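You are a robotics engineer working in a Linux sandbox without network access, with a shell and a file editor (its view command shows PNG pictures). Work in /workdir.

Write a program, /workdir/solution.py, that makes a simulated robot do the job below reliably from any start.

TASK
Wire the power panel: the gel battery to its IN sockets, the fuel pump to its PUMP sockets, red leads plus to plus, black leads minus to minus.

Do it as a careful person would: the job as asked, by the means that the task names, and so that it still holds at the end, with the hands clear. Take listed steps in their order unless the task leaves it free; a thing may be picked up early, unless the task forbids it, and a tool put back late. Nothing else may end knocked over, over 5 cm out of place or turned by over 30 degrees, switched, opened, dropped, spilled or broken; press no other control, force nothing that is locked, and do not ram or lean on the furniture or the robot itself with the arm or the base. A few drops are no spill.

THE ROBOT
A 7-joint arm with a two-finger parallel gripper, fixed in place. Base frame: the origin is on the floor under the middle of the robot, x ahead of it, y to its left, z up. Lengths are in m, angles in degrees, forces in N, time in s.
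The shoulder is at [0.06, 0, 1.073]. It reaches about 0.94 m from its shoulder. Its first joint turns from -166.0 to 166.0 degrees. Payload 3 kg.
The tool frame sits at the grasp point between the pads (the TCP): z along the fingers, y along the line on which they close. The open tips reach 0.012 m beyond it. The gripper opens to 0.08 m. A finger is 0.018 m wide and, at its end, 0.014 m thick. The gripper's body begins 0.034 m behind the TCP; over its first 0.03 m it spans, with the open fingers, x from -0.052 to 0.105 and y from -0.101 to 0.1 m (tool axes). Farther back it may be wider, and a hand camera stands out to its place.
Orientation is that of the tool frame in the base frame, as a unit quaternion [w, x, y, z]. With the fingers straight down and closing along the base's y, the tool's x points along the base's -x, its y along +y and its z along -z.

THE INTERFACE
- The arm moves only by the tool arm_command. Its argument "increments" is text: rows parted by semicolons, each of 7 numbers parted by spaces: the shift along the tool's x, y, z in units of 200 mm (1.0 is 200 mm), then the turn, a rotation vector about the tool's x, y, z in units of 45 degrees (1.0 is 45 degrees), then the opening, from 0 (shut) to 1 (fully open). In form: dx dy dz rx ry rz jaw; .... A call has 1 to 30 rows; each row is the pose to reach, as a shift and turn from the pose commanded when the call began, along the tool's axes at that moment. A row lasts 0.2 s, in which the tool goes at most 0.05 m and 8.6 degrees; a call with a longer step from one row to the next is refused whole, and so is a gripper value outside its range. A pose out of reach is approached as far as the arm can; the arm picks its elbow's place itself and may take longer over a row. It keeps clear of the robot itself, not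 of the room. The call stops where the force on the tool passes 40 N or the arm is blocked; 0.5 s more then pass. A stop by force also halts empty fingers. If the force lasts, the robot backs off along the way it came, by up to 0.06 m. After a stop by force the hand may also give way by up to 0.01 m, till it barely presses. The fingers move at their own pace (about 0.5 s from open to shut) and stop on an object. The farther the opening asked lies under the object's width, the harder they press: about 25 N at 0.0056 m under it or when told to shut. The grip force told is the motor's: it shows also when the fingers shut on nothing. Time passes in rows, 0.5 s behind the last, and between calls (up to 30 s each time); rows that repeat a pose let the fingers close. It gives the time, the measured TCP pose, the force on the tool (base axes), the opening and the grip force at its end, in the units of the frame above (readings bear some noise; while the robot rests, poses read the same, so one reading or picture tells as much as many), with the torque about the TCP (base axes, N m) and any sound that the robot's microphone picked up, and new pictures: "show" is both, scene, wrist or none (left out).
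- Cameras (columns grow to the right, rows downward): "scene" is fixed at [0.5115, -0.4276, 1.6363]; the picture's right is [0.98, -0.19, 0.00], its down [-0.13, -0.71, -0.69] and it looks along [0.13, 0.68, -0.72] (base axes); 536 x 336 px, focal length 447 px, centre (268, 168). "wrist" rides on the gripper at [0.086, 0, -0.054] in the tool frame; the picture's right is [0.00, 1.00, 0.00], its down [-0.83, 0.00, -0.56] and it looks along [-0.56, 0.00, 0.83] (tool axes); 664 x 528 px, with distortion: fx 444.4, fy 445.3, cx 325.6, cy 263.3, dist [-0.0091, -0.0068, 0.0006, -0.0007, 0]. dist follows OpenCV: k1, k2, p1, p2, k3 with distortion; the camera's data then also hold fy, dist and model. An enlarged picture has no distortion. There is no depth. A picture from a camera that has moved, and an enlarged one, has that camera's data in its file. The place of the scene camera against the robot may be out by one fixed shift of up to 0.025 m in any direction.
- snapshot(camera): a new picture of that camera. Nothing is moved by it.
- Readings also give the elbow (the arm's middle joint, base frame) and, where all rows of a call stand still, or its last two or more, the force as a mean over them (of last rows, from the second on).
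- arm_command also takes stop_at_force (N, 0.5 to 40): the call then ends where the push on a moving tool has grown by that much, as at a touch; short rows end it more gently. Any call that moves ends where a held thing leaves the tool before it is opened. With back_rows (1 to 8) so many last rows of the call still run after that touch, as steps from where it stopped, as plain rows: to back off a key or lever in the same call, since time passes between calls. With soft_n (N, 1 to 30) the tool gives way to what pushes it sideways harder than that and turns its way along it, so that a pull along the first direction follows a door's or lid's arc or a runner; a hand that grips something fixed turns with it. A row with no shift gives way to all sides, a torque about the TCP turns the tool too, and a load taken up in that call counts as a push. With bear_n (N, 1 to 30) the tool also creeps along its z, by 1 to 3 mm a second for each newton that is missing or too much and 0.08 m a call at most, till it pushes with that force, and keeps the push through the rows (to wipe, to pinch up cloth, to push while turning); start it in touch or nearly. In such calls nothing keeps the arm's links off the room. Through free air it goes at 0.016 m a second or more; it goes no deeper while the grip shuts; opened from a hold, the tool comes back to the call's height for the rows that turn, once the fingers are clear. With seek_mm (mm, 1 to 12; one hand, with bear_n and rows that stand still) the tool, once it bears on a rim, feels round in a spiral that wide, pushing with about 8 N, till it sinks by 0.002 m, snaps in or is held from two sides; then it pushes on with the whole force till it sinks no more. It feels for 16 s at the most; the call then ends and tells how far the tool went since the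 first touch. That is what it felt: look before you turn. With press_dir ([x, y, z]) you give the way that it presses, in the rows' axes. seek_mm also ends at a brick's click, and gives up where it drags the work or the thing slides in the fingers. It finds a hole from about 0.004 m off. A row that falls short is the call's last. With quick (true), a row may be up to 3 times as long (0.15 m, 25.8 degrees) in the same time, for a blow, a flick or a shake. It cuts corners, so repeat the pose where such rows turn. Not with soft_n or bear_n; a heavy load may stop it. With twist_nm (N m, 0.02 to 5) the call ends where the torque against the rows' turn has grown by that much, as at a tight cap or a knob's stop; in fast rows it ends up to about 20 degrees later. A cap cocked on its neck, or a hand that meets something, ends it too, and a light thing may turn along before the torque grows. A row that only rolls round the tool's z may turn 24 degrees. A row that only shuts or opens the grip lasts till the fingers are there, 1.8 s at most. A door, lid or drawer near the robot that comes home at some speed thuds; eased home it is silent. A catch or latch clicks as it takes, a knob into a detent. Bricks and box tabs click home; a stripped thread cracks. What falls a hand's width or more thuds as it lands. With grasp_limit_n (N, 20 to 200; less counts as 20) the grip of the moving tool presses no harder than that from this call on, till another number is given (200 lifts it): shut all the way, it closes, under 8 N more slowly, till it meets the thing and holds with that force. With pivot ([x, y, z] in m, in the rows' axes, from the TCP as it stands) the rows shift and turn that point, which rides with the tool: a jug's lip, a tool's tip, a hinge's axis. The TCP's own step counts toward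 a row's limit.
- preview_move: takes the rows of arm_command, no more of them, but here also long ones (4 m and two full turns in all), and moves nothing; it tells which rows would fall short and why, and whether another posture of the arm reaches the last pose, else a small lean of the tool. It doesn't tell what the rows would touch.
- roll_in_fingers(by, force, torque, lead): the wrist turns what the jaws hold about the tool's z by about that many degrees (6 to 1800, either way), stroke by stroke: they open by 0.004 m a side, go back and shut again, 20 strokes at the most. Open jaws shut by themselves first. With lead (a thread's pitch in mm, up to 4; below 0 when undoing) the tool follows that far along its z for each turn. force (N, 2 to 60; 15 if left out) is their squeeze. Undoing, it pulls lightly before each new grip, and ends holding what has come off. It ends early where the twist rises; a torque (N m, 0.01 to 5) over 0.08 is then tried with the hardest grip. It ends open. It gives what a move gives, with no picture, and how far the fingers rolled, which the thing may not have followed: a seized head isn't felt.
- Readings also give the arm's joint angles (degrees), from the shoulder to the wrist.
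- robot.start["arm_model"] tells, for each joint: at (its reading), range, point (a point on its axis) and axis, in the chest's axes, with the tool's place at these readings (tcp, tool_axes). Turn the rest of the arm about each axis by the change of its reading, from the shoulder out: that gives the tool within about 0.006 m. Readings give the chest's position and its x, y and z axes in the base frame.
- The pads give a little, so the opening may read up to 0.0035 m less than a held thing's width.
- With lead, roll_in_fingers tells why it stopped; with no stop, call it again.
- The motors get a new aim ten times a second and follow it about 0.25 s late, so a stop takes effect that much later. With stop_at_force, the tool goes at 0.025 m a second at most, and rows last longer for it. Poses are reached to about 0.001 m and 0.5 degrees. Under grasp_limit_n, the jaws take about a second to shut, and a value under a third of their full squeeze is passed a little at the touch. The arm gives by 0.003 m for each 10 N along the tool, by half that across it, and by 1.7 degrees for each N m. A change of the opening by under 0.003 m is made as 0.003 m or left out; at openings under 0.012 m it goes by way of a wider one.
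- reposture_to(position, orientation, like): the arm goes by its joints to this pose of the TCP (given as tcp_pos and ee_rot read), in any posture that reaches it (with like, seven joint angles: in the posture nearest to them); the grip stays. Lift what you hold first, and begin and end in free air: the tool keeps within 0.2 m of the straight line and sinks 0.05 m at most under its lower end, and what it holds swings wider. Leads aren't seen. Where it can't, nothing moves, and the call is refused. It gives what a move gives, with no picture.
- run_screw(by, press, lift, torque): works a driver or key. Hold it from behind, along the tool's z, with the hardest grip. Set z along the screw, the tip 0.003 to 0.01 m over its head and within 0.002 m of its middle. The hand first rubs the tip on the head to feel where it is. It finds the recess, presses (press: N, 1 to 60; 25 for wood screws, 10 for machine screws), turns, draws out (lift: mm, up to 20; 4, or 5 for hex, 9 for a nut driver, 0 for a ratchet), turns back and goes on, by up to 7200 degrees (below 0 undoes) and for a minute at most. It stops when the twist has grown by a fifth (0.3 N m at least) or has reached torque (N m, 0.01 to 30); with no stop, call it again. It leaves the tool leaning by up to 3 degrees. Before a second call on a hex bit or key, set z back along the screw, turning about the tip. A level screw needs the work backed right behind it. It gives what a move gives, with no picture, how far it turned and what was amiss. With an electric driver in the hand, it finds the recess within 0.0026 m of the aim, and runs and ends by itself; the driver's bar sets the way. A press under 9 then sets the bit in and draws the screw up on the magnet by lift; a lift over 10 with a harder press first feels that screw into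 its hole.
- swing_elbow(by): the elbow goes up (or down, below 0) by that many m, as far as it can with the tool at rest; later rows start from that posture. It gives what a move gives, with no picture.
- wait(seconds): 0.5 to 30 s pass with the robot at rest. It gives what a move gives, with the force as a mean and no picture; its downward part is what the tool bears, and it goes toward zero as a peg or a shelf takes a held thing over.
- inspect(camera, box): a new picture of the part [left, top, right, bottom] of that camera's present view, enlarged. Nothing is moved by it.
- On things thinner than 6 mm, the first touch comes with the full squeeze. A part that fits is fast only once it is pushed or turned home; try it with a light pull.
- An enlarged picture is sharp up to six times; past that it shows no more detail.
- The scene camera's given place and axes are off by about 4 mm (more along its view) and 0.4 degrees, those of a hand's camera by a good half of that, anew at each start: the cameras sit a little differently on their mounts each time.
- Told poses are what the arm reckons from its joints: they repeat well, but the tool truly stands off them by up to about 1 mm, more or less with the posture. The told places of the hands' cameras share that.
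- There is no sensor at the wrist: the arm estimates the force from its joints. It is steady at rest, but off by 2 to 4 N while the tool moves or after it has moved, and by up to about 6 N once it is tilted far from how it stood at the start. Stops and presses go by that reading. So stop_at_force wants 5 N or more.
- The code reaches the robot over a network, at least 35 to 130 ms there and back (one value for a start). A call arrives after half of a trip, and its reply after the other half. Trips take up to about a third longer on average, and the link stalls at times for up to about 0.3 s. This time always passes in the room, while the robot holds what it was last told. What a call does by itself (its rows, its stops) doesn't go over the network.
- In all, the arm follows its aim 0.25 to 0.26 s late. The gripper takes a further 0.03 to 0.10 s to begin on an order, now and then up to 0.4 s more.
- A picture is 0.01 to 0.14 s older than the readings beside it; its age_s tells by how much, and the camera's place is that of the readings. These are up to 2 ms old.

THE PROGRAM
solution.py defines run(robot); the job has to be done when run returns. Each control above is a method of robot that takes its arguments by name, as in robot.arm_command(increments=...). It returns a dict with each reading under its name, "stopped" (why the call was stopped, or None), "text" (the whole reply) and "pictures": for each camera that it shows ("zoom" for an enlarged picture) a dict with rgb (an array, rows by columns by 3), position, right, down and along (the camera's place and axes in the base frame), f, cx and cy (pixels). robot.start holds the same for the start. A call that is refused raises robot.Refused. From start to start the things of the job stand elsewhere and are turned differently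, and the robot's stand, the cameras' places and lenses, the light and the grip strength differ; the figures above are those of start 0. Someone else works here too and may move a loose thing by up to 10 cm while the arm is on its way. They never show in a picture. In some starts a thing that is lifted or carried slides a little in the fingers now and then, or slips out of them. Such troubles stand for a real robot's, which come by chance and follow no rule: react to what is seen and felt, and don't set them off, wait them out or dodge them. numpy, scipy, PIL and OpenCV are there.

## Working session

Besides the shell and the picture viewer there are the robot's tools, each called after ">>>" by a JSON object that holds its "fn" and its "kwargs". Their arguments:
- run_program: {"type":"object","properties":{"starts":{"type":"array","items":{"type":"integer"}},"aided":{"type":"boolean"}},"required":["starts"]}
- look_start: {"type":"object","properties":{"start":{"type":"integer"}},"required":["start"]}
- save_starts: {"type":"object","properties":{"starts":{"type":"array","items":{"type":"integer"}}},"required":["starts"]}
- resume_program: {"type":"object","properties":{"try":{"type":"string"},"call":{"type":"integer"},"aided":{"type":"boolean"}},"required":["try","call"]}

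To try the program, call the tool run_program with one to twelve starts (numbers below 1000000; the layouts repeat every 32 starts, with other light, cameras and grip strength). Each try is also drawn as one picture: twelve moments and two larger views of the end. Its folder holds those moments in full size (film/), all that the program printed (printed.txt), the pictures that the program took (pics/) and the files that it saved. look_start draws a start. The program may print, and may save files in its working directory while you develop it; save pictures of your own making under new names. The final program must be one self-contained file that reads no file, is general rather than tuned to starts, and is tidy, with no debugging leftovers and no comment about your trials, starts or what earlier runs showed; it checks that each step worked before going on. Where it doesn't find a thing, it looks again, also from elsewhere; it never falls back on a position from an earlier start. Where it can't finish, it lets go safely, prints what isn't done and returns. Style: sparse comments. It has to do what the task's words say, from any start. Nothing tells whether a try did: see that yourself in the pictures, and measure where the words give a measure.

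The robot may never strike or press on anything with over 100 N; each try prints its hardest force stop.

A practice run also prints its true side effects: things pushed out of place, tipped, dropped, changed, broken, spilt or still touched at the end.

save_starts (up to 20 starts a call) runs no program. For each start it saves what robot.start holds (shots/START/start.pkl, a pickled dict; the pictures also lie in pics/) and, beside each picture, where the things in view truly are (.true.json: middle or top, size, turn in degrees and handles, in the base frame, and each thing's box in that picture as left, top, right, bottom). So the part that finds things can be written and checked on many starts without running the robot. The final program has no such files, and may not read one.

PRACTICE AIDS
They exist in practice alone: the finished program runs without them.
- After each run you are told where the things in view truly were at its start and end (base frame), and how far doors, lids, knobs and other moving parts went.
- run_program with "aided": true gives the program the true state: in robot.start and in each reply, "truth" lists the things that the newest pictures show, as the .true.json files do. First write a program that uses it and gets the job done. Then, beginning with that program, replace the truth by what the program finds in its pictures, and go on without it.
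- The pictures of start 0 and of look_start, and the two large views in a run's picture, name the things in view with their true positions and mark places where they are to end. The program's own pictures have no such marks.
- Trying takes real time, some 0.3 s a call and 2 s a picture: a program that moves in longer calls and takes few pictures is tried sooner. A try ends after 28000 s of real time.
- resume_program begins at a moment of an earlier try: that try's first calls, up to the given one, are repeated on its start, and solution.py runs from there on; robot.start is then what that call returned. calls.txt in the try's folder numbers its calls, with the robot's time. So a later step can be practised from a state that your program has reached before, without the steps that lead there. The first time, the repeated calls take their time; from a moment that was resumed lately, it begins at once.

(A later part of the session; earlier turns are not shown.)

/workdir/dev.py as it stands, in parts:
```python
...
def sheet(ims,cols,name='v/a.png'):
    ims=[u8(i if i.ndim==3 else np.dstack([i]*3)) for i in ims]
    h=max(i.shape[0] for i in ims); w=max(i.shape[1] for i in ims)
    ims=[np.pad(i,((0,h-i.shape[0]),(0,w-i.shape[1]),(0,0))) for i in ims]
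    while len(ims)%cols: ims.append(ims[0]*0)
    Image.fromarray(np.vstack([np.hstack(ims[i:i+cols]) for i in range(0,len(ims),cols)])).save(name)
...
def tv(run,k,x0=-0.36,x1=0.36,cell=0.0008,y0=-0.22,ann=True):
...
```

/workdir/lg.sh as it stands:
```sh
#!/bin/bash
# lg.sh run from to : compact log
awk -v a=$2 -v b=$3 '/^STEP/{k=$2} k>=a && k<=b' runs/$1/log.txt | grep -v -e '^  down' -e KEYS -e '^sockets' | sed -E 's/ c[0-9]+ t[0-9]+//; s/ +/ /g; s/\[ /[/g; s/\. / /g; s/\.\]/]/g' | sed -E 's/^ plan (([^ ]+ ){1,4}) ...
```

```bash
cd /workdir && cat src/a_head.py src/m_arm.py src/n_job.py src/z_run.py
```

```text
"""Wire the power panel: battery to IN, fuel pump to PUMP, red to plus, black to minus.

Lengths are in metres. The fixture frame has its origin on the bench under the GLOW plus
socket, x along the row of boxes, y into their front faces and z up.
"""
import contextlib
import itertools

import cv2
import numpy as np
from scipy import ndimage, sparse
from scipy.optimize import least_squares
from scipy.sparse.csgraph import dijkstra
from scipy.spatial.distance import cdist
from scipy.spatial.transform import Rotation

RIGHT, AHEAD, UP = np.eye(3)
BENCH_HEIGHT = 0.82
SOCKET_HEIGHT = 0.048
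PAIR_PITCH = 0.034
PLUS_X = {"battery": -0.220, "IN": -0.095, "GLOW": 0.0, "PUMP": 0.095, "fuel pump": 0.230}

# Leads 0 and 1 go to the battery, 2 and 3 to the pump. A lead's left plug is 2 * lead, its right one 2 * lead + 1.
COLOURS = ("red", "black", "red", "black")
SOCKETS = [(name, sign) for pair in (("battery", "IN"), ("PUMP", "fuel pump")) for sign in ("plus", "minus") for name in pair]
SOCKET_X = np.array([PLUS_X[name] + PAIR_PITCH * (sign == "minus") for name, sign in SOCKETS])

class Arm:
    """Motion and pictures, in the fixture frame."""

    def __init__(self, robot):
        self.robot, self.reply = robot, robot.start
        self.frame, self.camera_shift = Frame(), np.zeros(3)
        self.gap = min(robot.start["opening"], 0.08)
        self.hand_camera = self.in_hand(robot.start["pictures"]["wrist"])

    @property
    def pos(self):
        return self.frame.local(self.reply["tcp_pos"])

    @property
    def axes(self):
        return self.frame.axes.T @ Rotation.from_quat(np.roll(self.reply["ee_rot"], -1)).as_matrix()

    @property
    def force(self):
        return np.array(self.reply["contact_force"]) @ self.frame.axes

    def heard(self, sound):
        return sound in str(self.reply.get("heard"))

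    def line(self, pos=None, axes=None, gap=None, step=0.045, rest=0, after=None):
        """Poses, one for each row, that lead straight to the given one."""
        path = list(after or [])
        pos0, axes0, gap0 = path[-1] if path else (self.pos, self.axes, self.gap)
        shift = np.zeros(3) if pos is None else np.asarray(pos, float) - pos0
        turn = np.zeros(3) if axes is None else Rotation.from_matrix(axes0.T @ axes).as_rotvec()
        count = max(1, int(np.ceil(max(np.linalg.norm(shift) / step, np.linalg.norm(turn) / 0.135))))
        for t in np.arange(1, count + 1) / count:
            path.append((pos0 + t * shift, axes0 @ Rotation.from_rotvec(t * turn).as_matrix(), gap0 if gap is None else gap))
        return path + path[-1:] * rest

    def follow(self, path, **options):
        """Run the poses; True if the arm wasn't stopped and didn't fall short."""
        while path:
            pos0, axes0 = self.pos, self.axes
            rows = [[*((pos - pos0) @ axes0 / 0.2), *(Rotation.from_matrix(axes0.T @ axes).as_rotvec() / (np.pi / 4)), gap / 0.08]
                    for pos, axes, gap in path[:30]]
            self.reply = self.robot.arm_command(increments="; ".join(" ".join(f"{v:.5f}" for v in row) for row in rows), **options)
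            (pos, _, self.gap), path = path[len(rows) - 1], path[30:]
            if self.reply["stopped"] or np.linalg.norm(self.pos - pos) > 0.008:
                return False
        return True

    def move(self, pos=None, axes=None, gap=None, step=0.045, rest=0, **options):
        return self.follow(self.line(pos, axes, gap, step, rest), **options)

    def through(self, points, axes=None, step=0.03, **options):
        path = []
        for point in points:
            path = self.line(point, axes, step=step, after=path)
        return self.follow(path, **options)

    def straighten(self):
        """Undo the drift of the first and third joints against each other, which would bring them to their ends."""
        joints, pos = self.reply["joint angles"], self.reply["tcp_pos"]
        if abs(joints[2]) > 35:
            like = [float(np.degrees(np.arctan2(pos[1], pos[0]))), abs(joints[1]), 0, joints[3], 0, *joints[5:]]
            with contextlib.suppress(self.robot.Refused):
                self.reply = self.robot.reposture_to(position=pos, orientation=self.reply["ee_rot"], like=like)

    def view(self, picture):
        return View(picture, self.frame, self.camera_shift)

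    def look(self):
        return self.view(self.robot.snapshot(camera="wrist")["pictures"]["wrist"])

    def in_hand(self, picture):
        """A wrist picture from the present pose, placed in the tool frame."""
        return View(picture, Frame(self.frame.world(self.pos), self.frame.axes @ self.axes))

    def zoom(self, point):
        """The wrist picture around a point, enlarged four times."""
        size = np.array(self.hand_camera.rgb.shape[1::-1])
        corner = np.clip(self.hand_camera.pixels((point - self.pos) @ self.axes) - size / 8, 0, size - size // 4).astype(int)
        return self.view(self.robot.inspect(camera="wrist", box=np.r_[corner, corner + size // 4].tolist())["pictures"]["zoom"])


OPEN_GAP, RELEASE_GAP = 0.08, 0.021
HOVER_HEIGHT, CARRY_HEIGHT, SLIDE_LIFT = 0.1, 0.086, 0.012
OFF_SOCKET, PARKED = np.array([0, -0.025, 0.055]), np.array([0, -0.17, 0.38])
GENTLY = {"step": 0.005, "stop_at_force": 12}
SURVEYS = (((-0.23, 0.0, 0.235), -0.11, 0.26), ((-0.34, -0.12, 0.12, 0.34), -0.14, 0.22), ((-0.2, 0.0, 0.2), -0.08, 0.32))
MOST_MOVES, PATIENCE = 70, 14


def way_down(grip, shift):
    """The TCP's way to a grip: hovering, low beside it, just over it, at it."""
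    pos, fingers = grip[[0, 1, 3]], hand_axes(grip[2])[:, 2]
    rise = fingers / fingers[2]
    return [pos + shift + (HOVER_HEIGHT - pos[2]) * rise, pos + shift + SLIDE_LIFT * rise, pos + SLIDE_LIFT * rise, pos]


def pitched(pos, axes, pivot, angle):
    """A pose turned nose up about a point."""
    turn = Rotation.from_rotvec(angle * RIGHT).as_matrix()
    return pivot + turn @ (pos - pivot), turn @ axes


class Job:
    def __init__(self, robot):
        self.robot, self.arm = robot, Arm(robot)
        self.sockets = grid(SOCKET_X, [0], [SOCKET_HEIGHT])
        self.snapped = np.zeros(8, bool)
        self.tried, self.knot, self.idle = [], None, 0

    def rough_frames(self):
        """Guesses at the fixture frame: from the scene camera, then from elsewhere with the arm out of the way."""
        arm = self.arm
        yield find_fixture(View(self.robot.start["pictures"]["scene"]))[0]
        for heading in np.radians([0, 35, 70, -35, -70]):
            arm.frame = Frame()
            arm.move(turn_z(heading) @ [0.42, 0, 1.28], hand_axes(heading - np.pi / 2, 0), rest=1)
            views = View(self.robot.snapshot(camera="scene")["pictures"]["scene"]), arm.look()
            yield max(map(find_fixture, views), key=lambda found: found[1])[0]

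    def find_sockets(self, rough):
        """Set the frame and the sockets from close by. False if they aren't near the rough frame."""
        arm = self.arm
        arm.frame = rough
        pictures, in_hand, frame = [], [], None
        for x, y in ((-0.15, -0.11), (0.15, -0.11), (0, -0.18), (-0.2, -0.16), (0.2, -0.16)):
            if frame is None:
                arm.move([x, y, 0.21], hand_axes(0, 0), OPEN_GAP, rest=1)
                pictures.append(arm.look().picture)
                in_hand.append(arm.in_hand(pictures[-1]))
            if frame is None and len(pictures) > 1:
                arm.camera_shift = camera_shift(in_hand, OPEN_GAP)
                frame = refine_fixture(rough, [arm.view(picture) for picture in pictures])
        if frame is None:
            return False
        arm.frame = frame
        for pair in ([5, 7], [4, 6], [1, 3], [0, 2]):
            arm.move([self.sockets[pair, 0].mean(), -0.045, 0.075], hand_axes(), rest=1)
            view = arm.look()
            for p in pair:
                hole = find_hole(view, self.sockets[p])
                if hole is not None:
                    self.sockets[p] = hole
        return True

    def seated_plugs(self, pictures, colour):
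        """Scores and poses of the plugs that may be in sockets."""
        found = []
        for p in np.flatnonzero(np.repeat(COLOURS, 2) == colour):
            x = self.sockets[p, 0]
            score, pose = min(pictures, key=lambda picture: abs(picture.view.eye[0] - x)).plug_in(x, colour)
            if score > 0.3 or self.snapped[p]:
                y = pose[1] if score > 0.3 else SEATED_Y
                found.append((score + 0.2 + 0.6 * self.snapped[p], np.array([x, y, 0, SOCKET_HEIGHT])))
        return found

    def survey(self, recalled):
        """The four leads as they lie now, or None. `recalled`: numbers and poses of the plugs as they were left."""
        arm, pictures, leads = self.arm, [], None
        loose = {colour: [pose for p, pose in recalled if COLOURS[p // 2] == colour and not is_in(pose)] for colour in COLOURS}
        for stations, y, height in SURVEYS:
            for x in stations if arm.pos[0] < 0 else stations[::-1]:
                arm.move([x, y, height], hand_axes(0, np.radians(-20)), OPEN_GAP, rest=1)
                pictures.append(BenchPicture(arm.look()))
                arm.straighten()
            red, black = (find_leads(pictures, colour, self.seated_plugs(pictures[:3], colour), loose[colour]) for colour in loose)
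            if red and black:
                leads = [red[0], black[0], red[1], black[1]]
                if all(lead.score > 0.65 or lead.seated.all() for lead in leads):
                    break
        return leads

    def holds_plug(self):
        return 0.0095 < self.arm.reply["opening"] < 0.0135

    def holds_something(self):
        return self.arm.reply["opening"] > 0.001

    def grasp(self, grip, shift):
        """Come down from hovering and shut the fingers. False if they met something on the way."""
        arm, way = self.arm, way_down(grip, shift)
        arm.move(way[1] + 0.1 * (way[0] - way[1]), step=0.03)
        arm.through([way[1], *np.linspace(way[2], way[3], 7)], **GENTLY)
        self.note("down")
        if np.linalg.norm(arm.pos - way[-1]) > 0.004:
            return False
        arm.move(gap=0)
        self.note("shut")
        return True

    def let_go(self, grip, shift):
        self.arm.move(gap=grip[4])
        way = way_down(grip, shift)
        self.arm.through(np.array(way[2::-1]) + self.arm.pos - way[-1])

    def lift(self, shift):
        low = self.arm.pos + SLIDE_LIFT * UP
        return self.arm.through([low, low + shift, [*(low + shift)[:2], CARRY_HEIGHT]], **GENTLY)

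    def lay(self, grip, shift):
        """Carry the held plug over to a grip and let it go there. False if it was held back on the way."""
        arm, pos = self.arm, grip[[0, 1, 3]]
        if not arm.move([*(pos + shift)[:2], arm.pos[2]], hand_axes(grip[2]), **GENTLY):
            return False
        low = pos + SLIDE_LIFT * UP
        arm.through([low + shift, *np.linspace(low, pos + 0.001 * UP, 6)], **GENTLY)
        self.note("laid")
        if arm.pos[2] > low[2] + 0.015:
            return False
        self.let_go(grip, shift)
        return True

    def lay_down_here(self):
        """Lower whatever is still held, open the fingers and rise."""
        arm = self.arm
        if self.holds_something():
            arm.move([arm.pos[0], min(arm.pos[1], LAY_Y), arm.pos[2]], **GENTLY)
            arm.move([*arm.pos[:2], GRIP_HEIGHT + 0.001], **GENTLY)
        arm.move(gap=RELEASE_GAP)
        arm.move([*arm.pos[:2], HOVER_HEIGHT], step=0.03)

    def bring_to_socket(self, p):
        """Carry the held plug to its socket, look how it sits in the fingers, and aim it level at the hole."""
        arm = self.arm
        before = self.sockets[p] + [0, -PLUG_TIP - GRIP_BACK - 0.014, GRIP_HEIGHT - PLUG_HALF_WIDTH]
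        above = [before[0], before[1] - 0.004, CARRY_HEIGHT]
        if not (arm.through([above, before], hand_axes(), **GENTLY) and arm.move(rest=1)):
            return False
        tip, pitch = held_plug(arm.zoom(arm.pos - 0.005 * UP), arm.pos)
        self.note("held", (tip - arm.pos) * 1000, f"{np.degrees(pitch):.1f}")
        pos, axes = pitched(arm.pos, arm.axes, tip, np.clip(np.radians(0.6) - pitch, -0.15, 0.36))
        return arm.move(pos + self.sockets[p] - 0.006 * AHEAD - tip, axes, rest=1, **GENTLY)

    def press_home(self, p):
        """Push the held plug in until it snaps and let it go; else draw it out again. True if it snapped."""
        arm, start = self.arm, self.arm.pos
        self.note("ready")
        self.peek("ready")
        arm.move(rest=2, bear_n=25, seek_mm=4, press_dir=list(arm.axes[1]))
        self.note("press")
        for rock in np.radians(np.diff([0, 3, 6, 0, -3, -6])):
            if arm.heard("snap") or not self.holds_plug():
                break
            arm.move(*pitched(arm.pos, arm.axes, self.sockets[p], rock), rest=4, bear_n=28, press_dir=list(arm.axes[1]))
            self.note("rock")
        self.snapped[p] = arm.heard("snap")
        if self.snapped[p]:
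            arm.move(gap=RELEASE_GAP)
            arm.move(arm.pos + OFF_SOCKET, step=0.03)
        else:
            self.peek("failed")
            arm.through([[start[0], LAY_Y + 0.008, start[2]], [start[0], LAY_Y, CARRY_HEIGHT]], step=0.008)
        return self.snapped[p]

    def grip_in_socket(self, plug):
        arm = self.arm
        pos = plug_points(plug, [[0, -GRIP_BACK, GRIP_HEIGHT - PLUG_HALF_WIDTH]])[0]
        arm.move(pos + OFF_SOCKET, hand_axes(), RELEASE_GAP)
        if arm.move(pos, **GENTLY):
            arm.move(gap=0)
            self.note("in socket")
            if self.holds_plug():
                return True
        arm.move(gap=RELEASE_GAP)
        arm.move(pos + OFF_SOCKET, step=0.03)
        return False

    def reseat(self, plug):
        """Push home a plug that sticks loosely in its socket."""
        if self.grip_in_socket(plug) and not self.press_home(socket_of(plug)):
            self.lay_down_here()

    def unplug(self, plug, goal, points):
        """Draw a plug out of its socket and lay it down at a spot."""
        arm = self.arm
        if self.grip_in_socket(plug):
            self.snapped[socket_of(plug)] = False
            arm.move([arm.pos[0], LAY_Y + 0.008, arm.pos[2]], step=0.004)
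            self.note("drawn")
            there = body_grips(goal)
            if not (arm.move([arm.pos[0], LAY_Y, CARRY_HEIGHT], **GENTLY) and self.lay(there, way_in(there, goal, points))):
                self.lay_down_here()

    def earlier_tries(self, p, plug):
        """The grips and goals that were tried before on a plug at this same place."""
        return [attempt for kind, place, attempt in self.tried if kind == p % 4 and np.linalg.norm(place - plug[:2]) < 0.012]

    def move_plug(self, planner, p, goal, via=None):
        """Move a plug to a spot or into its socket, as far as that goes without force; first to the pose `via`, if given."""
        arm, plug = self.arm, planner.plugs[p]
        others = np.delete(planner.points, p // 2, 0).reshape(-1, 4)
        if is_in(plug):
            self.unplug(plug, goal, others)
            return
        first_try, choice = not self.earlier_tries(p, plug), planner.best_grip(p, is_in(goal))
        self.tried.append((p % 4, plug[:2], (choice, goal)))
        grip = planner.grips[p, choice].copy()
        shift = way_in(grip, plug, planner.points.reshape(-1, 4))
        arm.move(way_down(grip, shift)[0], hand_axes(grip[2]), grip[4], rest=1)
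        score, seen = BenchPicture(arm.look()).fit(poses_around(plug, 0.001), COLOURS[p // 2], False)
        self.note("hover", choice, shift[:2] * 1000, f"{score:.2f}", (seen - plug)[:3] * [1000, 1000, 57])
        if score > 0.3:
            grip[:2] += 0.6 * (seen - plug)[:2]
        elif first_try:
            return
        on_body = grip[3] > CORD_GRIP_HEIGHT
        if not (self.grasp(grip, shift) and (self.holds_plug() if on_body else self.holds_something())):
            self.let_go(grip, shift)
            return
        self.peek("grip")
        free = self.lift(shift)
        if free and via is not None:
            there = laying_grip(grip, plug, via)
            free = arm.move([*there[:2], CARRY_HEIGHT], hand_axes(there[2]), **GENTLY)
            self.note("via")
        if free and is_in(goal):
            free = self.bring_to_socket(p)
            if free and self.press_home(p):
                return
            goal = planner.spare_spot(p)
        if free and self.holds_something():
            there = laying_grip(grip, plug, goal)
            if self.lay(there, way_in(there, goal, others)):
                return
        if not (self.holds_something() and self.lay(grip, shift)):
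            self.lay_down_here()

    def next_move(self, planner, leads, tangle):
        """The arguments of the next move, or None. Of two leads in a knot, one is plugged in and the other drawn out of it."""
        if self.knot is None or self.idle > PATIENCE:
            self.knot = tangle.knot(leads, self.idle > PATIENCE)
            self.idle = 0 if self.knot else self.idle
        if self.knot is None:
            plan = planner.plan()
            self.planned(plan, planner)
            return plan[0] if plan else None
        anchor, other = self.knot
        self.note("knot", self.knot)
        if not leads[anchor].seated.all():
            return planner.anchoring_move(anchor)
        for p in 2 * other + np.flatnonzero(leads[other].seated):
            return p, spot_before(planner.plugs[p])
        self.knot = None
        return planner.drawing_move(other, anchor)

    def wire_up(self):
        """Do the job. Returns what kept it from being done, or None."""
        if not any(self.find_sockets(frame) for frame in self.rough_frames() if frame):
            return "the battery, panel and pump weren't found"
        recalled, tangle, moved, most_in = [], None, None, 0
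        for _ in range(MOST_MOVES):
            leads = self.survey(recalled)
            if leads is None:
                self.seen(None, None)
                return "the four leads weren't all found"
            plugs, tangle = np.concatenate([lead.plugs for lead in leads]), Tangle(leads, tangle, moved)
            self.seen(leads, tangle)
            recalled = list(enumerate(plugs))
            sockets = {p: socket_of(plugs[p]) for p in np.flatnonzero(is_in(plugs))}
            self.snapped &= np.isin(np.arange(8), [socket for p, socket in sockets.items() if plugs[p, 1] > SEATED_Y - 0.003])
            self.idle, most_in = (self.idle + 1) * (self.snapped.sum() <= most_in), max(most_in, self.snapped.sum())
            astray = [p for p, socket in sockets.items() if socket != p]
            unsure = [p for p, socket in sockets.items() if not self.snapped[socket]]
            if astray:
                moved = astray[0]
                self.unplug(plugs[moved], spot_before(plugs[moved]), np.zeros((0, 4)))
            elif unsure:
                moved = unsure[0]
                self.reseat(plugs[moved])
            elif self.snapped.all():
                self.arm.move(PARKED)
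                return None
            else:
                planner = Planner(leads, tangle, [self.earlier_tries(p, plugs[p]) for p in range(8)])
                move = self.next_move(planner, leads, tangle)
                if move is None:
                    return "no way was found to move the leads"
                self.move_plug(planner, *move)
                recalled.append(move[:2])
                moved, tangle = move[0], tangle if len(move) == 2 else None
        return "the plugs couldn't be got in"


def run(robot):
    job = Job(robot)
    try:
        trouble = job.wire_up()
    except Exception as error:
        trouble = f"the work broke off ({error})"
        if job.arm.gap == 0:
            with contextlib.suppress(robot.Refused):
                job.lay_down_here()
    if trouble is None:
        print("Done: the battery is wired to IN and the fuel pump to PUMP.")
    else:
        empty = [" ".join(socket) for socket, snapped in zip(SOCKETS, job.snapped) if not snapped]
        print(f"Not done: {trouble}. Not plugged in: {', '.join(empty) or 'none known, but the last check failed'}.")
```

```bash
cd /workdir && cat dev.py slip.py devrun.py && ./lg.sh 028_start4113 20 23 | cut -c1-220; ls runs/028_start4113
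```

```text
import pickle,glob,re,time
from lib import *
from PIL import Image
np.set_printoptions(precision=3,suppress=True,linewidth=200)
def datas(pat='007'):
    for f in sorted(glob.glob(f'runs/{pat}_start*/data.pkl'),key=lambda f:int(re.findall(r'start(\d+)',f)[0])):
        yield int(re.findall(r'start(\d+)',f)[0]),pickle.load(open(f,'rb'))
def u8(a): return np.ascontiguousarray(np.clip(a,0,255).astype(np.uint8))
def lab(im,t):
    im=u8(im); cv2.putText(im,str(t),(3,16),0,0.55,(0,255,0),1); return im
def sheet(ims,cols,name='v/a.png'):
    ims=[u8(i if i.ndim==3 else np.dstack([i]*3)) for i in ims]
    h=max(i.shape[0] for i in ims); w=max(i.shape[1] for i in ims)
    ims=[np.pad(i,((0,h-i.shape[0]),(0,w-i.shape[1]),(0,0))) for i in ims]
    while len(ims)%cols: ims.append(ims[0]*0)
    Image.fromarray(np.vstack([np.hstack(ims[i:i+cols]) for i in range(0,len(ims),cols)])).save(name)
def toolframe(rep): return Frame(rep['tcp_pos'],Rotation.from_quat(np.roll(rep['ee_rot'],-1)).as_matrix())
def fyaw(fr): return np.arctan2(fr.axes[1,0],fr.axes[0,0])
def prep(D):
    sh=D['shots']; S=camera_shift([View(sh[f's{i}']['pic'],toolframe(sh[f's{i}']['reply'])) for i in range(3)],0.08)
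    fr=Frame(D['frame'][0],turn_z(D['frame'][1])); fr=refine_fixture(fr,[View(sh[f's{i}']['pic'],fr,S) for i in range(3)])
    return S,fr
def truth_plugs(D,fr):
    T={}
    for s in D['shots'].values():
        for t in s['truth']:
            if 'plug' in t['name']: T[tuple(t['centre'])]=t
    P=[]
    for t in T.values():
        c=fr.local(t['centre']); yaw=(np.radians(t['yaw'])-fyaw(fr)+np.pi)%(2*np.pi)-np.pi
        P.append((t['name'].split()[0],np.array([c[0],c[1],yaw])))
    return sorted(P,key=lambda p:p[1][0])
def prep(D):
    sh=D['shots']; ns=[n for n in sh if n[0]=='s']; S=camera_shift([View(sh[n]['pic'],toolframe(sh[n]['reply'])) for n in ns],0.08)
    fr=Frame(D['frame'][0],turn_z(D['frame'][1])); fr=refine_fixture(fr,[View(sh[n]['pic'],fr,S) for n in ns])
    return S,fr
def top(v,x0,x1,y0,y1,cell,z=0.003,image=None):
    xs,ys=np.arange(x0,x1,cell),np.arange(y1,y0,-cell)
    return np.swapaxes(v.sample(grid(xs,ys,[z]).reshape(len(xs),len(ys),3),image),0,1)
def draw(leads,pics,cell=0.001,x0=-0.42,x1=0.46):
    xs,ys=np.arange(x0,x1,cell),np.arange(0.03,-0.27,-cell); G=grid(xs,ys,[0.003]).reshape(len(xs),len(ys),3)
    k=np.argmin([abs(G[...,0]-p.view.eye[0]) for p in pics],0)
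    im=u8(np.swapaxes(sum(p.view.sample(G)*(k==i)[...,None] for i,p in enumerate(pics)),0,1))
    px=lambda p:np.round(np.c_[(p[:,0]-x0)/cell,(0.03-p[:,1])/cell]).astype(np.int32)
    for i,l in enumerate(leads):
        c=[(255,255,0),(0,255,0),(255,0,255),(0,255,255)][i%4]
        cv2.polylines(im,[px(l.strand()[1:-1])],False,c,1)
    return im
def show_plan(plan): return ' '.join(f"{'rb'[p//2%2]}{p//2}{'LR'[p%2]}"+('!' if q[3]>0.01 else f"@{q[0]*100:.0f}") for p,q in plan)
def step(run,k):
    D=pickle.load(open(f'runs/{run}/step{k:02d}.pkl','rb')); D['fr']=Frame(*D['frame'])
    for p in D['pics']: p['view']=View(p['pic'],D['fr'],D['shift'])
    D['survey']=[p for p in D['pics'] if p['pos'][2]>0.24 and not p['tag']]
    return D
def tplugs(D,pics=None):
    T={}
    for p in pics or D['survey']:
        for t in p['truth'] or []:
            if 'plug' in t['name']:
                c=D['fr'].local(t['centre'])
                if all(np.linalg.norm(c-k)>0.004 for k in T): T[tuple(c)]=(t['name'].split()[0],np.array([c[0],c[1],wrap(np.radians(t['yaw'])-fyaw(D['fr'])),c[2]]),t['tilt'])
    return sorted(T.values(),key=lambda t:t[1][0])
def annotated(D,i):
    p=D['survey'][i]; im=u8(p['pic']['rgb']).copy()
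    for k,l in enumerate(D['leads'] or []):
        for q in np.round(p['view'].pixels(l['cord'][::2])).astype(int): cv2.circle(im,tuple(map(int,q)),1,[(255,255,0),(0,255,0),(0,0,255),(0,255,255)][k],-1)
    return im[::-1,::-1]
def three(run,k):
    D=step(run,k); o=np.argsort([p['pos'][0] for p in D['survey']])
    return [lab(annotated(D,i)[60:480],f'{run} {k}') for i in o]
def seated_of(D,colour): return [(0.8,np.array([D['sockets'][p,0],SEATED_Y,0,SOCKET_HEIGHT])) for p in np.flatnonzero(D['filled']) if COLOURS[p//2]==colour]
def leads_of(D):
    B=[BenchPicture(p['view']) for p in D['survey']]; r,b=[find_leads(B,c,seated_of(D,c),[]) for c in ('red','black')]
    L=[r[0],b[0],r[1],b[1]] if r and b else None
    D['leads']=L and [dict(cord=l.cord,plugs=l.plugs) for l in L]; return L
def tv(run,k,x0=-0.36,x1=0.36,cell=0.0008,y0=-0.22,ann=True):
    D=step(run,k); V=[p['view'] for p in D['survey'][:3]]
    xs,ys=np.arange(x0,x1,cell),np.arange(0.02,y0,-cell); G=grid(xs,ys,[0.003]).reshape(len(xs),len(ys),3)
    n=np.argmin([abs(G[...,0]-v.eye[0]) for v in V],0)
    im=u8(1.3*np.swapaxes(sum(v.sample(G)*(n==i)[...,None] for i,v in enumerate(V)),0,1))
    for i,l in enumerate(D['leads'] or [] if ann else []):
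        for q in l['cord'][::2]:
            v=min(V,key=lambda v:abs(q[0]-v.eye[0])); q=v.on_plane(v.pixels(q),2,0.003)
            cv2.circle(im,(int((q[0]-x0)/cell),int((0.02-q[1])/cell)),1,[(255,255,0),(0,255,0),(0,0,255),(0,255,255)][i],-1)
    return lab(im,f'{run[4:]} {k}')
def saved_leads(D):
    B=[BenchPicture(p['view']) for p in D['survey']]
    return [Lead(COLOURS[i],list(l['plugs']),B) for i,l in enumerate(D['leads'])]
def explain(P,pl):
    st,pa,la=P.start,P.marks,P.layers; out=[]
    for p,q in pl:
        _,ns,npa,nl,c=P.moves(st,pa,la,p); k=[k for k in range(len(ns)) if np.allclose(P.places[p,ns[k,p]],q)][0]
        h=P.hindrance(st,p,q[3]>0.01)[0]; st,pa,la=ns[k:k+1],npa[k:k+1],nl[k:k+1]; out.append(f'{show_plan([(p,q)])}({c[k]:.1f}'+(f' h{h:.1f}' if h>0.3 else '')+(' T'+''.join(map(str,all_twists(pa)[0])) if all_twists(pa).max()>1 else '')+')')
    return ' '.join(out)
import json
def loadpic(f):
    p=json.load(open(f[:-4]+'.json')); p['rgb']=np.array(Image.open(f).convert('RGB')); return p
def runpics(run,kind='wrist'): return [loadpic(f) for f in sorted(glob.glob(f'runs/{run}/pics/*_{kind}.png'))]
def final_surveys(run):
    fr,_=find_fixture(View(runpics(run,'scene')[0])); W=runpics(run)[1:]
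    fr=refine_fixture(fr,[View(w,fr) for w in W[:2]]); V=[View(w,fr) for w in W]
    out=[];cur=[]
    for v in V[6:]:
        if v.axes[2,2]<-0.95 and v.eye[2]>0.27: cur.append(v)
        elif cur: out.append(cur); cur=[]
    if cur: out.append(cur)
    return fr,out
def tview(V,x0=-0.42,x1=0.42,cell=0.0012,y0=-0.24,name=''):
    V=V[:3]; xs,ys=np.arange(x0,x1,cell),np.arange(0.02,y0,-cell); G=grid(xs,ys,[0.003]).reshape(len(xs),len(ys),3)
    n=np.argmin([abs(G[...,0]-v.eye[0]) for v in V],0)
    return lab(u8(1.3*np.swapaxes(sum(v.sample(G)*(n==i)[...,None] for i,v in enumerate(V)),0,1)),name)


SLIP=0.12
_run=run
def run(robot):
    rng=np.random.default_rng(int(np.asarray(robot.start['pictures']['scene']['rgb']).sum())); f=robot.arm_command; last=[robot.start]; count=[0]
    def g(**kw):
        rows=kw['increments'].split('; '); r=last[0]
        if 0.003<r['opening']<0.0135 and all(float(q.split()[6])==0 for q in rows) and kw.get('stop_at_force') and count[0]<6 and rng.random()<SLIP*(1+len(rows)/30):
            n=rng.integers(1,len(rows)+1); R=Rotation.from_quat(np.roll(r['ee_rot'],-1)).as_matrix()
            z=(np.array(r['tcp_pos'])+R@np.array(rows[n-1].split()[:3],float)*0.2)[2]
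            if z>0.85:
                count[0]+=1
                f(**dict(kw,increments='; '.join(rows[:n]))); f(increments='0 0 0 0 0 0 0.25; 0 0 0 0 0 0 0.25'); r=dict(f(increments='0 0 0 0 0 0 0'))
                r['stopped']='stopped in row 0: INJECTED slip'; last[0]=r; return r
        last[0]=f(**kw); return last[0]
    robot.arm_command=g
    _run(robot)


import pickle,re,os
np.set_printoptions(precision=1,suppress=True,linewidth=200)
MOST_MOVES=40
class DevJob(Job):
    def __init__(self,robot):
        super().__init__(robot); self.k=0; self.log=open('log.txt','w'); self.D={'pics':[]}; self.calls=0; self.truth=None; self.odd=[]
        self.j=[]
        for name in ('snapshot','inspect','arm_command','reposture_to'):
            def wrapd(f,name=name):
                def g(**kw):
                    r=f(**kw); self.calls+=1
                    for n,pic in r['pictures'].items():
                        self.D['pics'].append(dict(pic=pic,truth=r.get('truth'),call=self.calls,pos=self.arm.pos,axes=self.arm.axes,opening=self.arm.reply['opening'],tag=''))
                    if name=='arm_command' and r['stopped'] and not kw.get('seek_mm'):
                        self.say('  STOP',self.calls,self.arm.frame.local(r['tcp_pos'])*1000,np.array(r['contact_force'])@self.arm.frame.axes,f'o{r["opening"]*1000:.1f}',r['stopped'][:110]); self.odd.append(f'{self.k-1}stop')
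                    if name=='arm_command' and 'heard' in r['text'] and not kw.get('bear_n'): self.say('  HEARD',self.calls,re.findall('heard.*',r['text']))
                    if name=='reposture_to': self.say('  SWING',self.arm.reply['joint angles'],r['joint angles'],r['stopped'],r['time']-self.arm.reply['time'],np.round(1000*(np.array(r['tcp_pos'])-self.arm.reply['tcp_pos'])))
                    if name=='arm_command':
                        self.j.append([self.k,*r['joint angles']])
                        if 'out of reach' in r['text']: self.say('  SHORT',self.calls,r['joint angles'],re.findall('out of reach.*',r['text'])); self.odd+=[f'{self.k-1}short']*bool(self.arm.pos[2]<0.15 and self.arm.frame.local(r['tcp_pos'])[2]<0.15)
                    return r
                return g
            setattr(robot,name,wrapd(getattr(robot,name)))
    def say(self,*a): print(*a,file=self.log,flush=True)
    def note(self,n,*a):
        r=self.arm.reply
        if n=='knot': self.odd.append(f'{self.k-1}k')
        if n=='rock': self.odd.append(f'{self.k-1}r')
        self.say(f'  {n} c{self.calls} t{r["time"]:.0f}',self.arm.pos*1000,'F',self.arm.force.round(0),f'o{r["opening"]*1000:.1f}',*a,*re.findall('heard: .*',r['text']),re.sub(r'stopped in row \d+: ','',r['stopped'] or '')[:28])
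    def peek(self,tag):
        if tag=='failed': self.odd.append(f'{self.k-1}nosnap')
        self.arm.zoom(self.arm.pos-0.005*UP); self.D['pics'][-1]['tag']=tag
    def flush(self):
        self.D.update(frame=(self.arm.frame.origin,self.arm.frame.axes),shift=self.arm.camera_shift,sockets=self.sockets,filled=self.snapped.copy())
        pickle.dump(self.D,open(f'step{self.k:02d}.pkl','wb')); self.D={'pics':[]}; self.k+=1
    def seen(self,leads,tangle):
        if self.k==0: self.say('sockets',((self.sockets-grid(SOCKET_X.ravel(),[0],[SOCKET_HEIGHT]))[:,[0,2]]*1000).ravel())
        self.D['leads']=leads and [dict(plugs=l.plugs,cord=l.cord,score=l.score) for l in leads]
        if leads:
            self.D.update(marks=tangle.marks,layers=tangle.layers)
            self.say(f'STEP {self.k} c{self.calls}',' | '.join(' '.join(f'in{q[1]*1000:.0f}' if q[3]>0.01 else f'{q[0]*1000:.0f},{q[1]*1000:.0f},{np.degrees(q[2]):.0f}' for q in l.plugs)+f' ({l.score:.2f})' for l in leads),'T'+''.join(map(str,all_twists(tangle.marks))),*[f'{i}/{j}' for i,j in np.argwhere(tangle.layers>0)])
        else: self.say(f'STEP {self.k} c{self.calls} NOT FOUND')
        self.flush()
    def planned(self,plan,planner):
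        if self.k==1: self.odd.append(f'plan{len(plan)}')
        self.say(' plan',' '.join(f"{'rb'[p//2%2]}{p//2}{'LR'[p%2]}"+('!' if q[3]>0.01 else f"@{q[0]*100:.0f}") for p,q in plan),f'cost {planner.cost:.1f}')
def run(robot):
    job=DevJob(robot); why='crash'
    try: why=job.wire_up()
    finally: job.flush(); np.save('joints.npy',job.j); print(why,job.snapped.astype(int),'moves',job.k-2,'j3',int(np.abs(np.array(job.j)[:,3]).max()),*job.odd)
STEP 20 c441 -126,-62,39 31,-53,85 (0.98) | in-5 in-5 (0.79) | in-5 in-5 (0.92) | in-5 in-4 (0.80) T100001 0/1 3/2
 plan r0R@0 r0L@-16 r0R! r0L! 
 hover [67.8 -129.8 100 ] F [-2 -2 2] o18.2 23 [-5.2 -10.8] 0.71 [0.2 0.9 12.7] 
 shut [85.6 -88 15.3] F [-0 -1 1] o4.6 
 STOP 449 [65 -101.5 82 ] [3.5 6.9 -3.1] o2.6 stopped in row 6: the force on the tool changed by as much as was asked; the commanded pose now lies on the ro
 laid [86.8 -89 17 ] F [-1 -1 3] o2.6 
STEP 21 c459 in-6 -93,-82,-170 (0.72) | in-5 in-5 (0.80) | 94,-24,-35 in-5 (0.94) | in-5 in-5 (0.78) T100001 0/1 0/2 3/2
 in socket [94.6 -20.5 57.9] F [2 -0 2] o10.9 
 HEARD 463 ['heard: pop']
 drawn [94.2 -53.6 58.3] F [0 1 1] o10.9 heard: pop 
 STOP 466 [94.7 -75.9 27.8] [-0.9 -2.1 4.8] o10.9 stopped in row 17: the force on the tool changed by as much as was asked; the commanded pose now lies on the r
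 laid [94.7 -75.9 27.8] F [-1 -2 5] o10.9 the force on the tool change
STEP 22 c488 NOT FOUND
calls.txt
film
film.png
joints.npy
log.txt
pics
printed.txt
solution.py
step00.pkl
step01.pkl
step02.pkl
step03.pkl
step04.pkl
step05.pkl
step06.pkl
step07.pkl
step08.pkl
step09.pkl
step10.pkl
step11.pkl
step12.pkl
step13.pkl
step14.pkl
step15.pkl
step16.pkl
step17.pkl
step18.pkl
step19.pkl
step20.pkl
step21.pkl
step22.pkl
step23.pkl
```

```bash
cd /workdir && cat > t21.py <<'E'
from dev import *
r='028_start4113'
sheet([tv(r,k,x0=-0.28,x1=0.2,cell=0.0007,y0=-0.18) for k in (19,20,21,22)],2)
E
python3 t21.py; cat src/f_lead.py
```

```text
CORD_LENGTH, CORD_WAVE = 0.264, -0.67
PAIRS = list(itertools.combinations(range(4), 2))


def is_in(plugs):
    return plugs[..., 3] == SOCKET_HEIGHT


def socket_of(plug):
    return np.abs(SOCKET_X - plug[0]).argmin()


def cord_shapes(ends, count=32):
    """For each (left, right) pair of plugs, the cord that is bent least from its wavy U at rest."""
    tails = plug_axis(ends, [PLUG_TAIL])[:, :, 0]
    s, orders = (np.arange(count) + 0.5) / count, np.arange(1, 7)
    modes = np.sin(np.pi * np.outer(orders, s)) / orders[:, None]
    rest = ends[:, :1, 2] - np.pi / 2 + (np.pi + ends[:, 1:, 2] - ends[:, :1, 2]) * s + CORD_WAVE * np.sin(4 * np.pi * s)
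    bend = np.zeros((len(ends), len(orders)))
    for _ in range(14):
        heading = rest + bend @ modes
        steps = np.stack([np.cos(heading), np.sin(heading)], 1) * CORD_LENGTH / count
        miss = tails[:, 1, :2] - tails[:, 0, :2] - steps.sum(-1)
        slope = np.stack([-steps[:, 1], steps[:, 0]], 1) @ modes.T
        pull = np.linalg.solve(slope @ slope.swapaxes(1, 2) + 1e-7 * np.eye(2), miss[..., None] + slope @ bend[..., None])
        bend += np.clip((slope.swapaxes(1, 2) @ pull)[..., 0] - bend, -0.5, 0.5)
    s = np.linspace(0, 1, count + 1)
    flat = np.pad(steps.cumsum(-1), ((0, 0), (0, 0), (1, 0))) + tails[:, 0, :2, None] + miss[..., None] * s
    return np.concatenate([flat.swapaxes(1, 2), cord_heights(ends, s)[..., None]], -1)


def cord_heights(ends, s):
    """Height along cords: they stand out stiffly from a plug that is in its socket, and else lie on the bench."""
    lifts = [is_in(ends[..., end, None, :]) * np.interp(run, [0, 0.25, 0.62, 0.76], [0.045, 0.034, 0.021, 0])
             for end, run in enumerate((s, 1 - s))]
    return 0.003 + np.hypot(*lifts)


def resample(curve, count):
    run = np.r_[0, np.linalg.norm(np.diff(curve, axis=0), axis=1).cumsum()]
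    return np.stack([np.interp(np.linspace(0, run[-1], count), run, values) for values in curve.T], -1), run[-1]


def sideways(curve):
    normal = np.cross(np.gradient(curve, axis=0), UP)
    return normal / (np.linalg.norm(normal, axis=1, keepdims=True) + 1e-9)


def cheapest_way(picture, colour, ends):
    """A first guess at a cord of any shape: the way from plug to plug that keeps best to cord-like pixels."""
    cost = 1.03 - picture.cord_map(colour)[::2, ::2]
    index = np.arange(cost.size).reshape(cost.shape)
    steps = [(0, 1), (1, 0), (1, 1), (1, -1)]
    source = np.tile(index[1:-1, 1:-1].ravel(), len(steps))
    target = np.concatenate([np.roll(index, np.negative(step), (0, 1))[1:-1, 1:-1].ravel() for step in steps])
    weight = (cost.flat[source] + cost.flat[target]) * np.repeat(np.hypot(*np.transpose(steps)), len(source) // len(steps))
    pixels = np.clip(picture.view.pixels(plug_axis(ends, [PLUG_TAIL])[:, 0]) / 2, 1, np.array(cost.shape[::-1]) - 2)
    first, last = index[tuple(np.round(pixels).astype(int).T[::-1])]
    _, previous = dijkstra(sparse.csr_matrix((weight, (source, target)), (cost.size,) * 2), False, last, True)
    way = [first]
    while previous[way[-1]] >= 0:
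        way.append(previous[way[-1]])
    way = resample(2.0 * np.transpose(np.unravel_index(way, cost.shape)[::-1]), 49)[0]
    way[1:-1] = ndimage.gaussian_filter1d(way, 1.0, axis=0, mode="nearest")[1:-1]
    return picture.view.on_plane(way, 2, cord_heights(ends, np.linspace(0, 1, len(way))))


def trace_cord(picture, colour, cord):
    """How well a cord near the guessed one shows in the picture, and its course."""
    for cell, reach, stiffness in ((0.0012, 34, 1.0), (0.0007, 14, 1.0), (0.0004, 10, 2.0)):
        normal, offsets = sideways(cord), np.arange(-reach, reach + 1) * cell
        points = cord[:, None] + offsets[:, None] * normal[:, None]
        gain = picture.cord_score(points, normal[:, None], colour)
        swerve = stiffness * ((offsets[:, None] - offsets) / 0.0055) ** 2
        total, links = -swerve[reach] * 100, []
        for row in gain[1:]:
            links.append((total - swerve).argmax(1))
            total = (total - swerve).max(1) + row
        way = [reach]
        for link in links[::-1]:
            way.append(link[way[-1]])
        rows = np.arange(len(cord))
        cord, shown = points[rows, way[::-1]], gain[rows, way[::-1]]
        cord[1:-1] = ndimage.gaussian_filter1d(cord, 0.7, axis=0, mode="nearest")[1:-1]
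        cord, length = resample(cord, len(cord))
    return float(shown.mean() - 4 * max(abs(length - CORD_LENGTH) - 0.012, 0)), cord


class Lead:
    """A lead as seen: its plugs from left to right, and the cord between them."""

    def __init__(self, colour, plugs, pictures):
        self.colour = colour
        self.plugs = np.array(sorted(plugs, key=lambda plug: socket_of(plug) % 2 - 0.5 if is_in(plug) else plug[0]))
        self.seated = is_in(self.plugs)
        guess = cord_shapes(self.plugs[None], 48)[0]
        self.picture = max(pictures, key=lambda picture: picture.view.sees(guess, 10).mean()
                           - np.linalg.norm(picture.view.eye[:2] - guess[:, :2].mean(0)))
        self.score, self.cord = trace_cord(self.picture, colour, guess)
        if self.score < 0.8:
            score, cord = trace_cord(self.picture, colour, cheapest_way(self.picture, colour, self.plugs))
            if score - 0.1 > self.score:
                self.score, self.cord = score - 0.1, cord

    def unbroken(self, point, reach):
        """Whether a red lead shows without a gap near a point, so that no black one passes over it there."""
        line = resample(self.strand()[1:-1], 600)[0]
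        lines = line + np.linspace(-0.005, 0.005, 11)[:, None, None] * sideways(line)
        red = (self.picture.view.sample(lines) @ [1, -0.5, -0.5]).max(0)[np.linalg.norm(line - point, axis=1) < reach]
        return red.min() > 0.7 * np.percentile(red, 70)

    def strand(self):
        """The lead from pin to pin, drawn on from each plug along the way to the boxes."""
        fronts = plug_axis(self.plugs, [PLUG_FRONT])[:, 0]
        return np.vstack([fronts[0] + [0, 1, 0], fronts[0], self.cord, fronts[1], fronts[1] + [0, 1, 0]])


def find_leads(pictures, colour, seated, recalled):
    """The two leads of a colour, the left one first, or None.

    `seated`: scores and poses of plugs in sockets. `recalled`: poses of plugs that may lie hidden under a cord.
    """
    plugs = list(seated)
    sighted = [(score - 0.3 * np.linalg.norm(picture.view.eye[:2] - pose[:2]) - 0.3 * (pose[1] > -0.02), pose)
               for picture in pictures for score, pose in picture.plugs(colour)]
    for score, pose in sorted(sighted, key=lambda item: -item[0]):
        if len(plugs) < 7 + len(seated) // 2 and all(apart(pose, plug) > 0.0115 for _, plug in plugs[len(seated):]):
            plugs.append((score, pose))
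    plugs += [(0.15, pose) for pose in recalled
              if all(np.linalg.norm((pose - plug) * [1, 1, 0.01, 1]) > 0.005 for _, plug in plugs)]
    leads, scores = {}, {}
    for i, j in itertools.combinations(range(len(plugs)), 2):
        ends = np.array([plugs[i][1], plugs[j][1]])
        if np.linalg.norm(np.diff(plug_axis(ends, [PLUG_TAIL]), axis=0)) < CORD_LENGTH + 0.005:
            lead = Lead(colour, ends, pictures)
            unlikely = lead.seated.all() and socket_of(ends[0]) // 2 != socket_of(ends[1]) // 2
            leads[i, j], scores[i, j] = lead, lead.score + plugs[i][0] + plugs[j][0] - unlikely
    distinct = [[apart(pose, other) > 0.0115 for _, other in plugs] for _, pose in plugs]
    choices = [(scores[a] + scores[b], a, b) for a, b in itertools.combinations(leads, 2)
               if all(distinct[i][j] for i, j in itertools.combinations(a + b, 2))]
    if not choices:
        return None
    return sorted((leads[pair] for pair in max(choices)[1:]),
                  key=lambda lead: lead.plugs[:, 0].mean() + 10 * lead.plugs[lead.seated, 0].sum())


def crossings(first, second):
    """Where two leads cross: the steps along the first and along the second, and whether the first is on top."""
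    a, b = first.strand(), second.strand()
    da, db, offset = np.diff(a, axis=0)[:, None], np.diff(b, axis=0)[None], b[None, :-1] - a[:-1, None]
    turn = np.cross(da, db)[..., 2] + 1e-15
    ta, tb = np.cross(offset, db)[..., 2] / turn, np.cross(offset, da)[..., 2] / turn
    for m, n in np.argwhere((ta >= 0) & (ta < 1) & (tb >= 0) & (tb < 1)):
        on_a, on_b = a[m] + ta[m, n] * da[m, 0], b[n] + tb[m, n] * db[0, n]
        reach = 0.008 + 0.6 * abs(on_a[2] - on_b[2])
        if m in (0, len(a) - 2) or n in (0, len(b) - 2):
            on_top = m in (0, len(a) - 2)
        elif first.colour == second.colour:
            on_top = on_a[2] > on_b[2]
        else:
            on_top = first.unbroken(on_a, reach) if first.colour == "red" else not second.unbroken(on_b, reach)
        yield m + ta[m, n], n + tb[m, n], on_top


def end_marks(crossed, fronts):
    """Whole numbers for the four plugs of two leads that tell how these are tangled (a Fox colouring).

    A cord keeps its number until it passes under another, whose number is the mean of its old and new one.
    """
    unders = [[crossing[k] for crossing in crossed if crossing[2] == k] for k in (0, 1)]
    size = len(crossed) + 2

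    def piece(k, step):
        return k * (len(unders[0]) + 1) + sum(under < step for under in unders[k])

    rules = np.zeros((len(crossed), size))
    for rule, crossing in zip(rules, crossed):
        k = int(crossing[2])
        np.add.at(rule, [piece(k, crossing[k]), piece(k, crossing[k]) + 1, piece(1 - k, crossing[1 - k])], [1, 1, -2])
    marks = np.array([0] + [round((-1) ** k * np.linalg.det(np.delete(rules, [0, k], 1))) for k in range(1, size)])
    order = np.argsort(fronts)
    steps = np.diff(marks[[0, len(unders[0]), len(unders[0]) + 1, -1]][order][:3])
    u, v = steps // max(np.gcd(*steps), 1)
    return np.array([0, u, u + v, v])[np.argsort(order)]


def twist(marks, i, j):
    """0 for two leads that are clear of each other, 1 if they cross once, more if they are hooked together."""
    return np.ptp(np.concatenate([marks[..., 2 * i:2 * i + 2, j], marks[..., 2 * j:2 * j + 2, i]], -1), axis=-1) - 1


def carry_over(marks, p, passed):
    """Bring marks up to date after plug p was carried over the plugs that are flagged in `passed`."""
    own = marks[..., p // 2]
    marks[..., p // 2] = np.where(passed, 2 * np.repeat(marks[..., p, :], 2, -1) - own, own)


class Tangle:
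    """How the leads are tangled: each plug's mark against each other lead, and 1 or -1 as a lead lies on or under another.

    A hook hardly shows where cords touch without a clean crossing; there, one that is known from `before` counts.
    """

    def __init__(self, leads, before=None, moved=None):
        self.fronts = np.concatenate([plug_axis(lead.plugs, [PLUG_FRONT])[:, 0, 0] for lead in leads])
        self.marks, self.layers, self.crossed = np.zeros((8, 4), int), np.zeros((4, 4), int), {}
        known, swapped = before.after(moved, self.fronts) if before else (self.marks, np.ones((8, 8), bool))
        for i, j in PAIRS:
            plugs, against = [2 * i, 2 * i + 1, 2 * j, 2 * j + 1], [j, j, i, i]
            crossed = self.crossed[i, j] = list(crossings(leads[i], leads[j]))
            self.marks[plugs, against] = end_marks(crossed, self.fronts[plugs])
            touching = np.sum(cdist(*(resample(leads[k].cord[:, :2], 264)[0] for k in (i, j))).min(1) < 0.0055)
            doubtful = touching > 16 * len(crossed) and twist(known, i, j) > twist(self.marks, i, j)
            if (doubtful or touching and COLOURS[i] == COLOURS[j]) and not swapped[np.ix_(plugs, plugs)].any():
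                self.marks[plugs, against] = known[plugs, against]
            if twist(self.marks, i, j) == 1:
                self.layers[i, j] = 1 if self.marks[2 * i, j] == self.marks[2 * i + 1, j] else -1
            elif twist(self.marks, i, j) == 0 and crossed:
                self.layers[i, j] = 1 if crossed[0][2] else -1
        self.layers -= self.layers.T

    def after(self, moved, fronts):
        """The marks after one plug was moved, and which other plugs have changed places besides."""
        swapped = (self.fronts[:, None] < self.fronts) != (fronts[:, None] < fronts)
        marks = self.marks.copy()
        if moved is not None:
            carry_over(marks, moved, swapped[moved])
            others = np.arange(8) != moved ^ 1
            swapped[moved, others] = swapped[others, moved] = False
        return marks, swapped

    def knot(self, leads, stalled):
        """Two leads that swapping plugs won't part, the one that is nearer to its sockets first; or None."""
        done, knots = [lead.seated.all() for lead in leads], []
        for i, j in PAIRS:
            turns, crossed = twist(self.marks, i, j), len(self.crossed[i, j])
            bearable = 2 if i // 2 == j // 2 else 0 if done[i] or done[j] else 1
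            if (turns > bearable or stalled and crossed) and not (done[i] and done[j]):
                knots.append((turns - bearable, crossed, i, j))
        ways = [np.abs(lead.plugs[:, 0] - xs).mean() - lead.seated.sum() for lead, xs in zip(leads, SOCKET_X.reshape(4, 2))]
        return sorted(max(knots)[2:], key=ways.__getitem__) if knots else None
```

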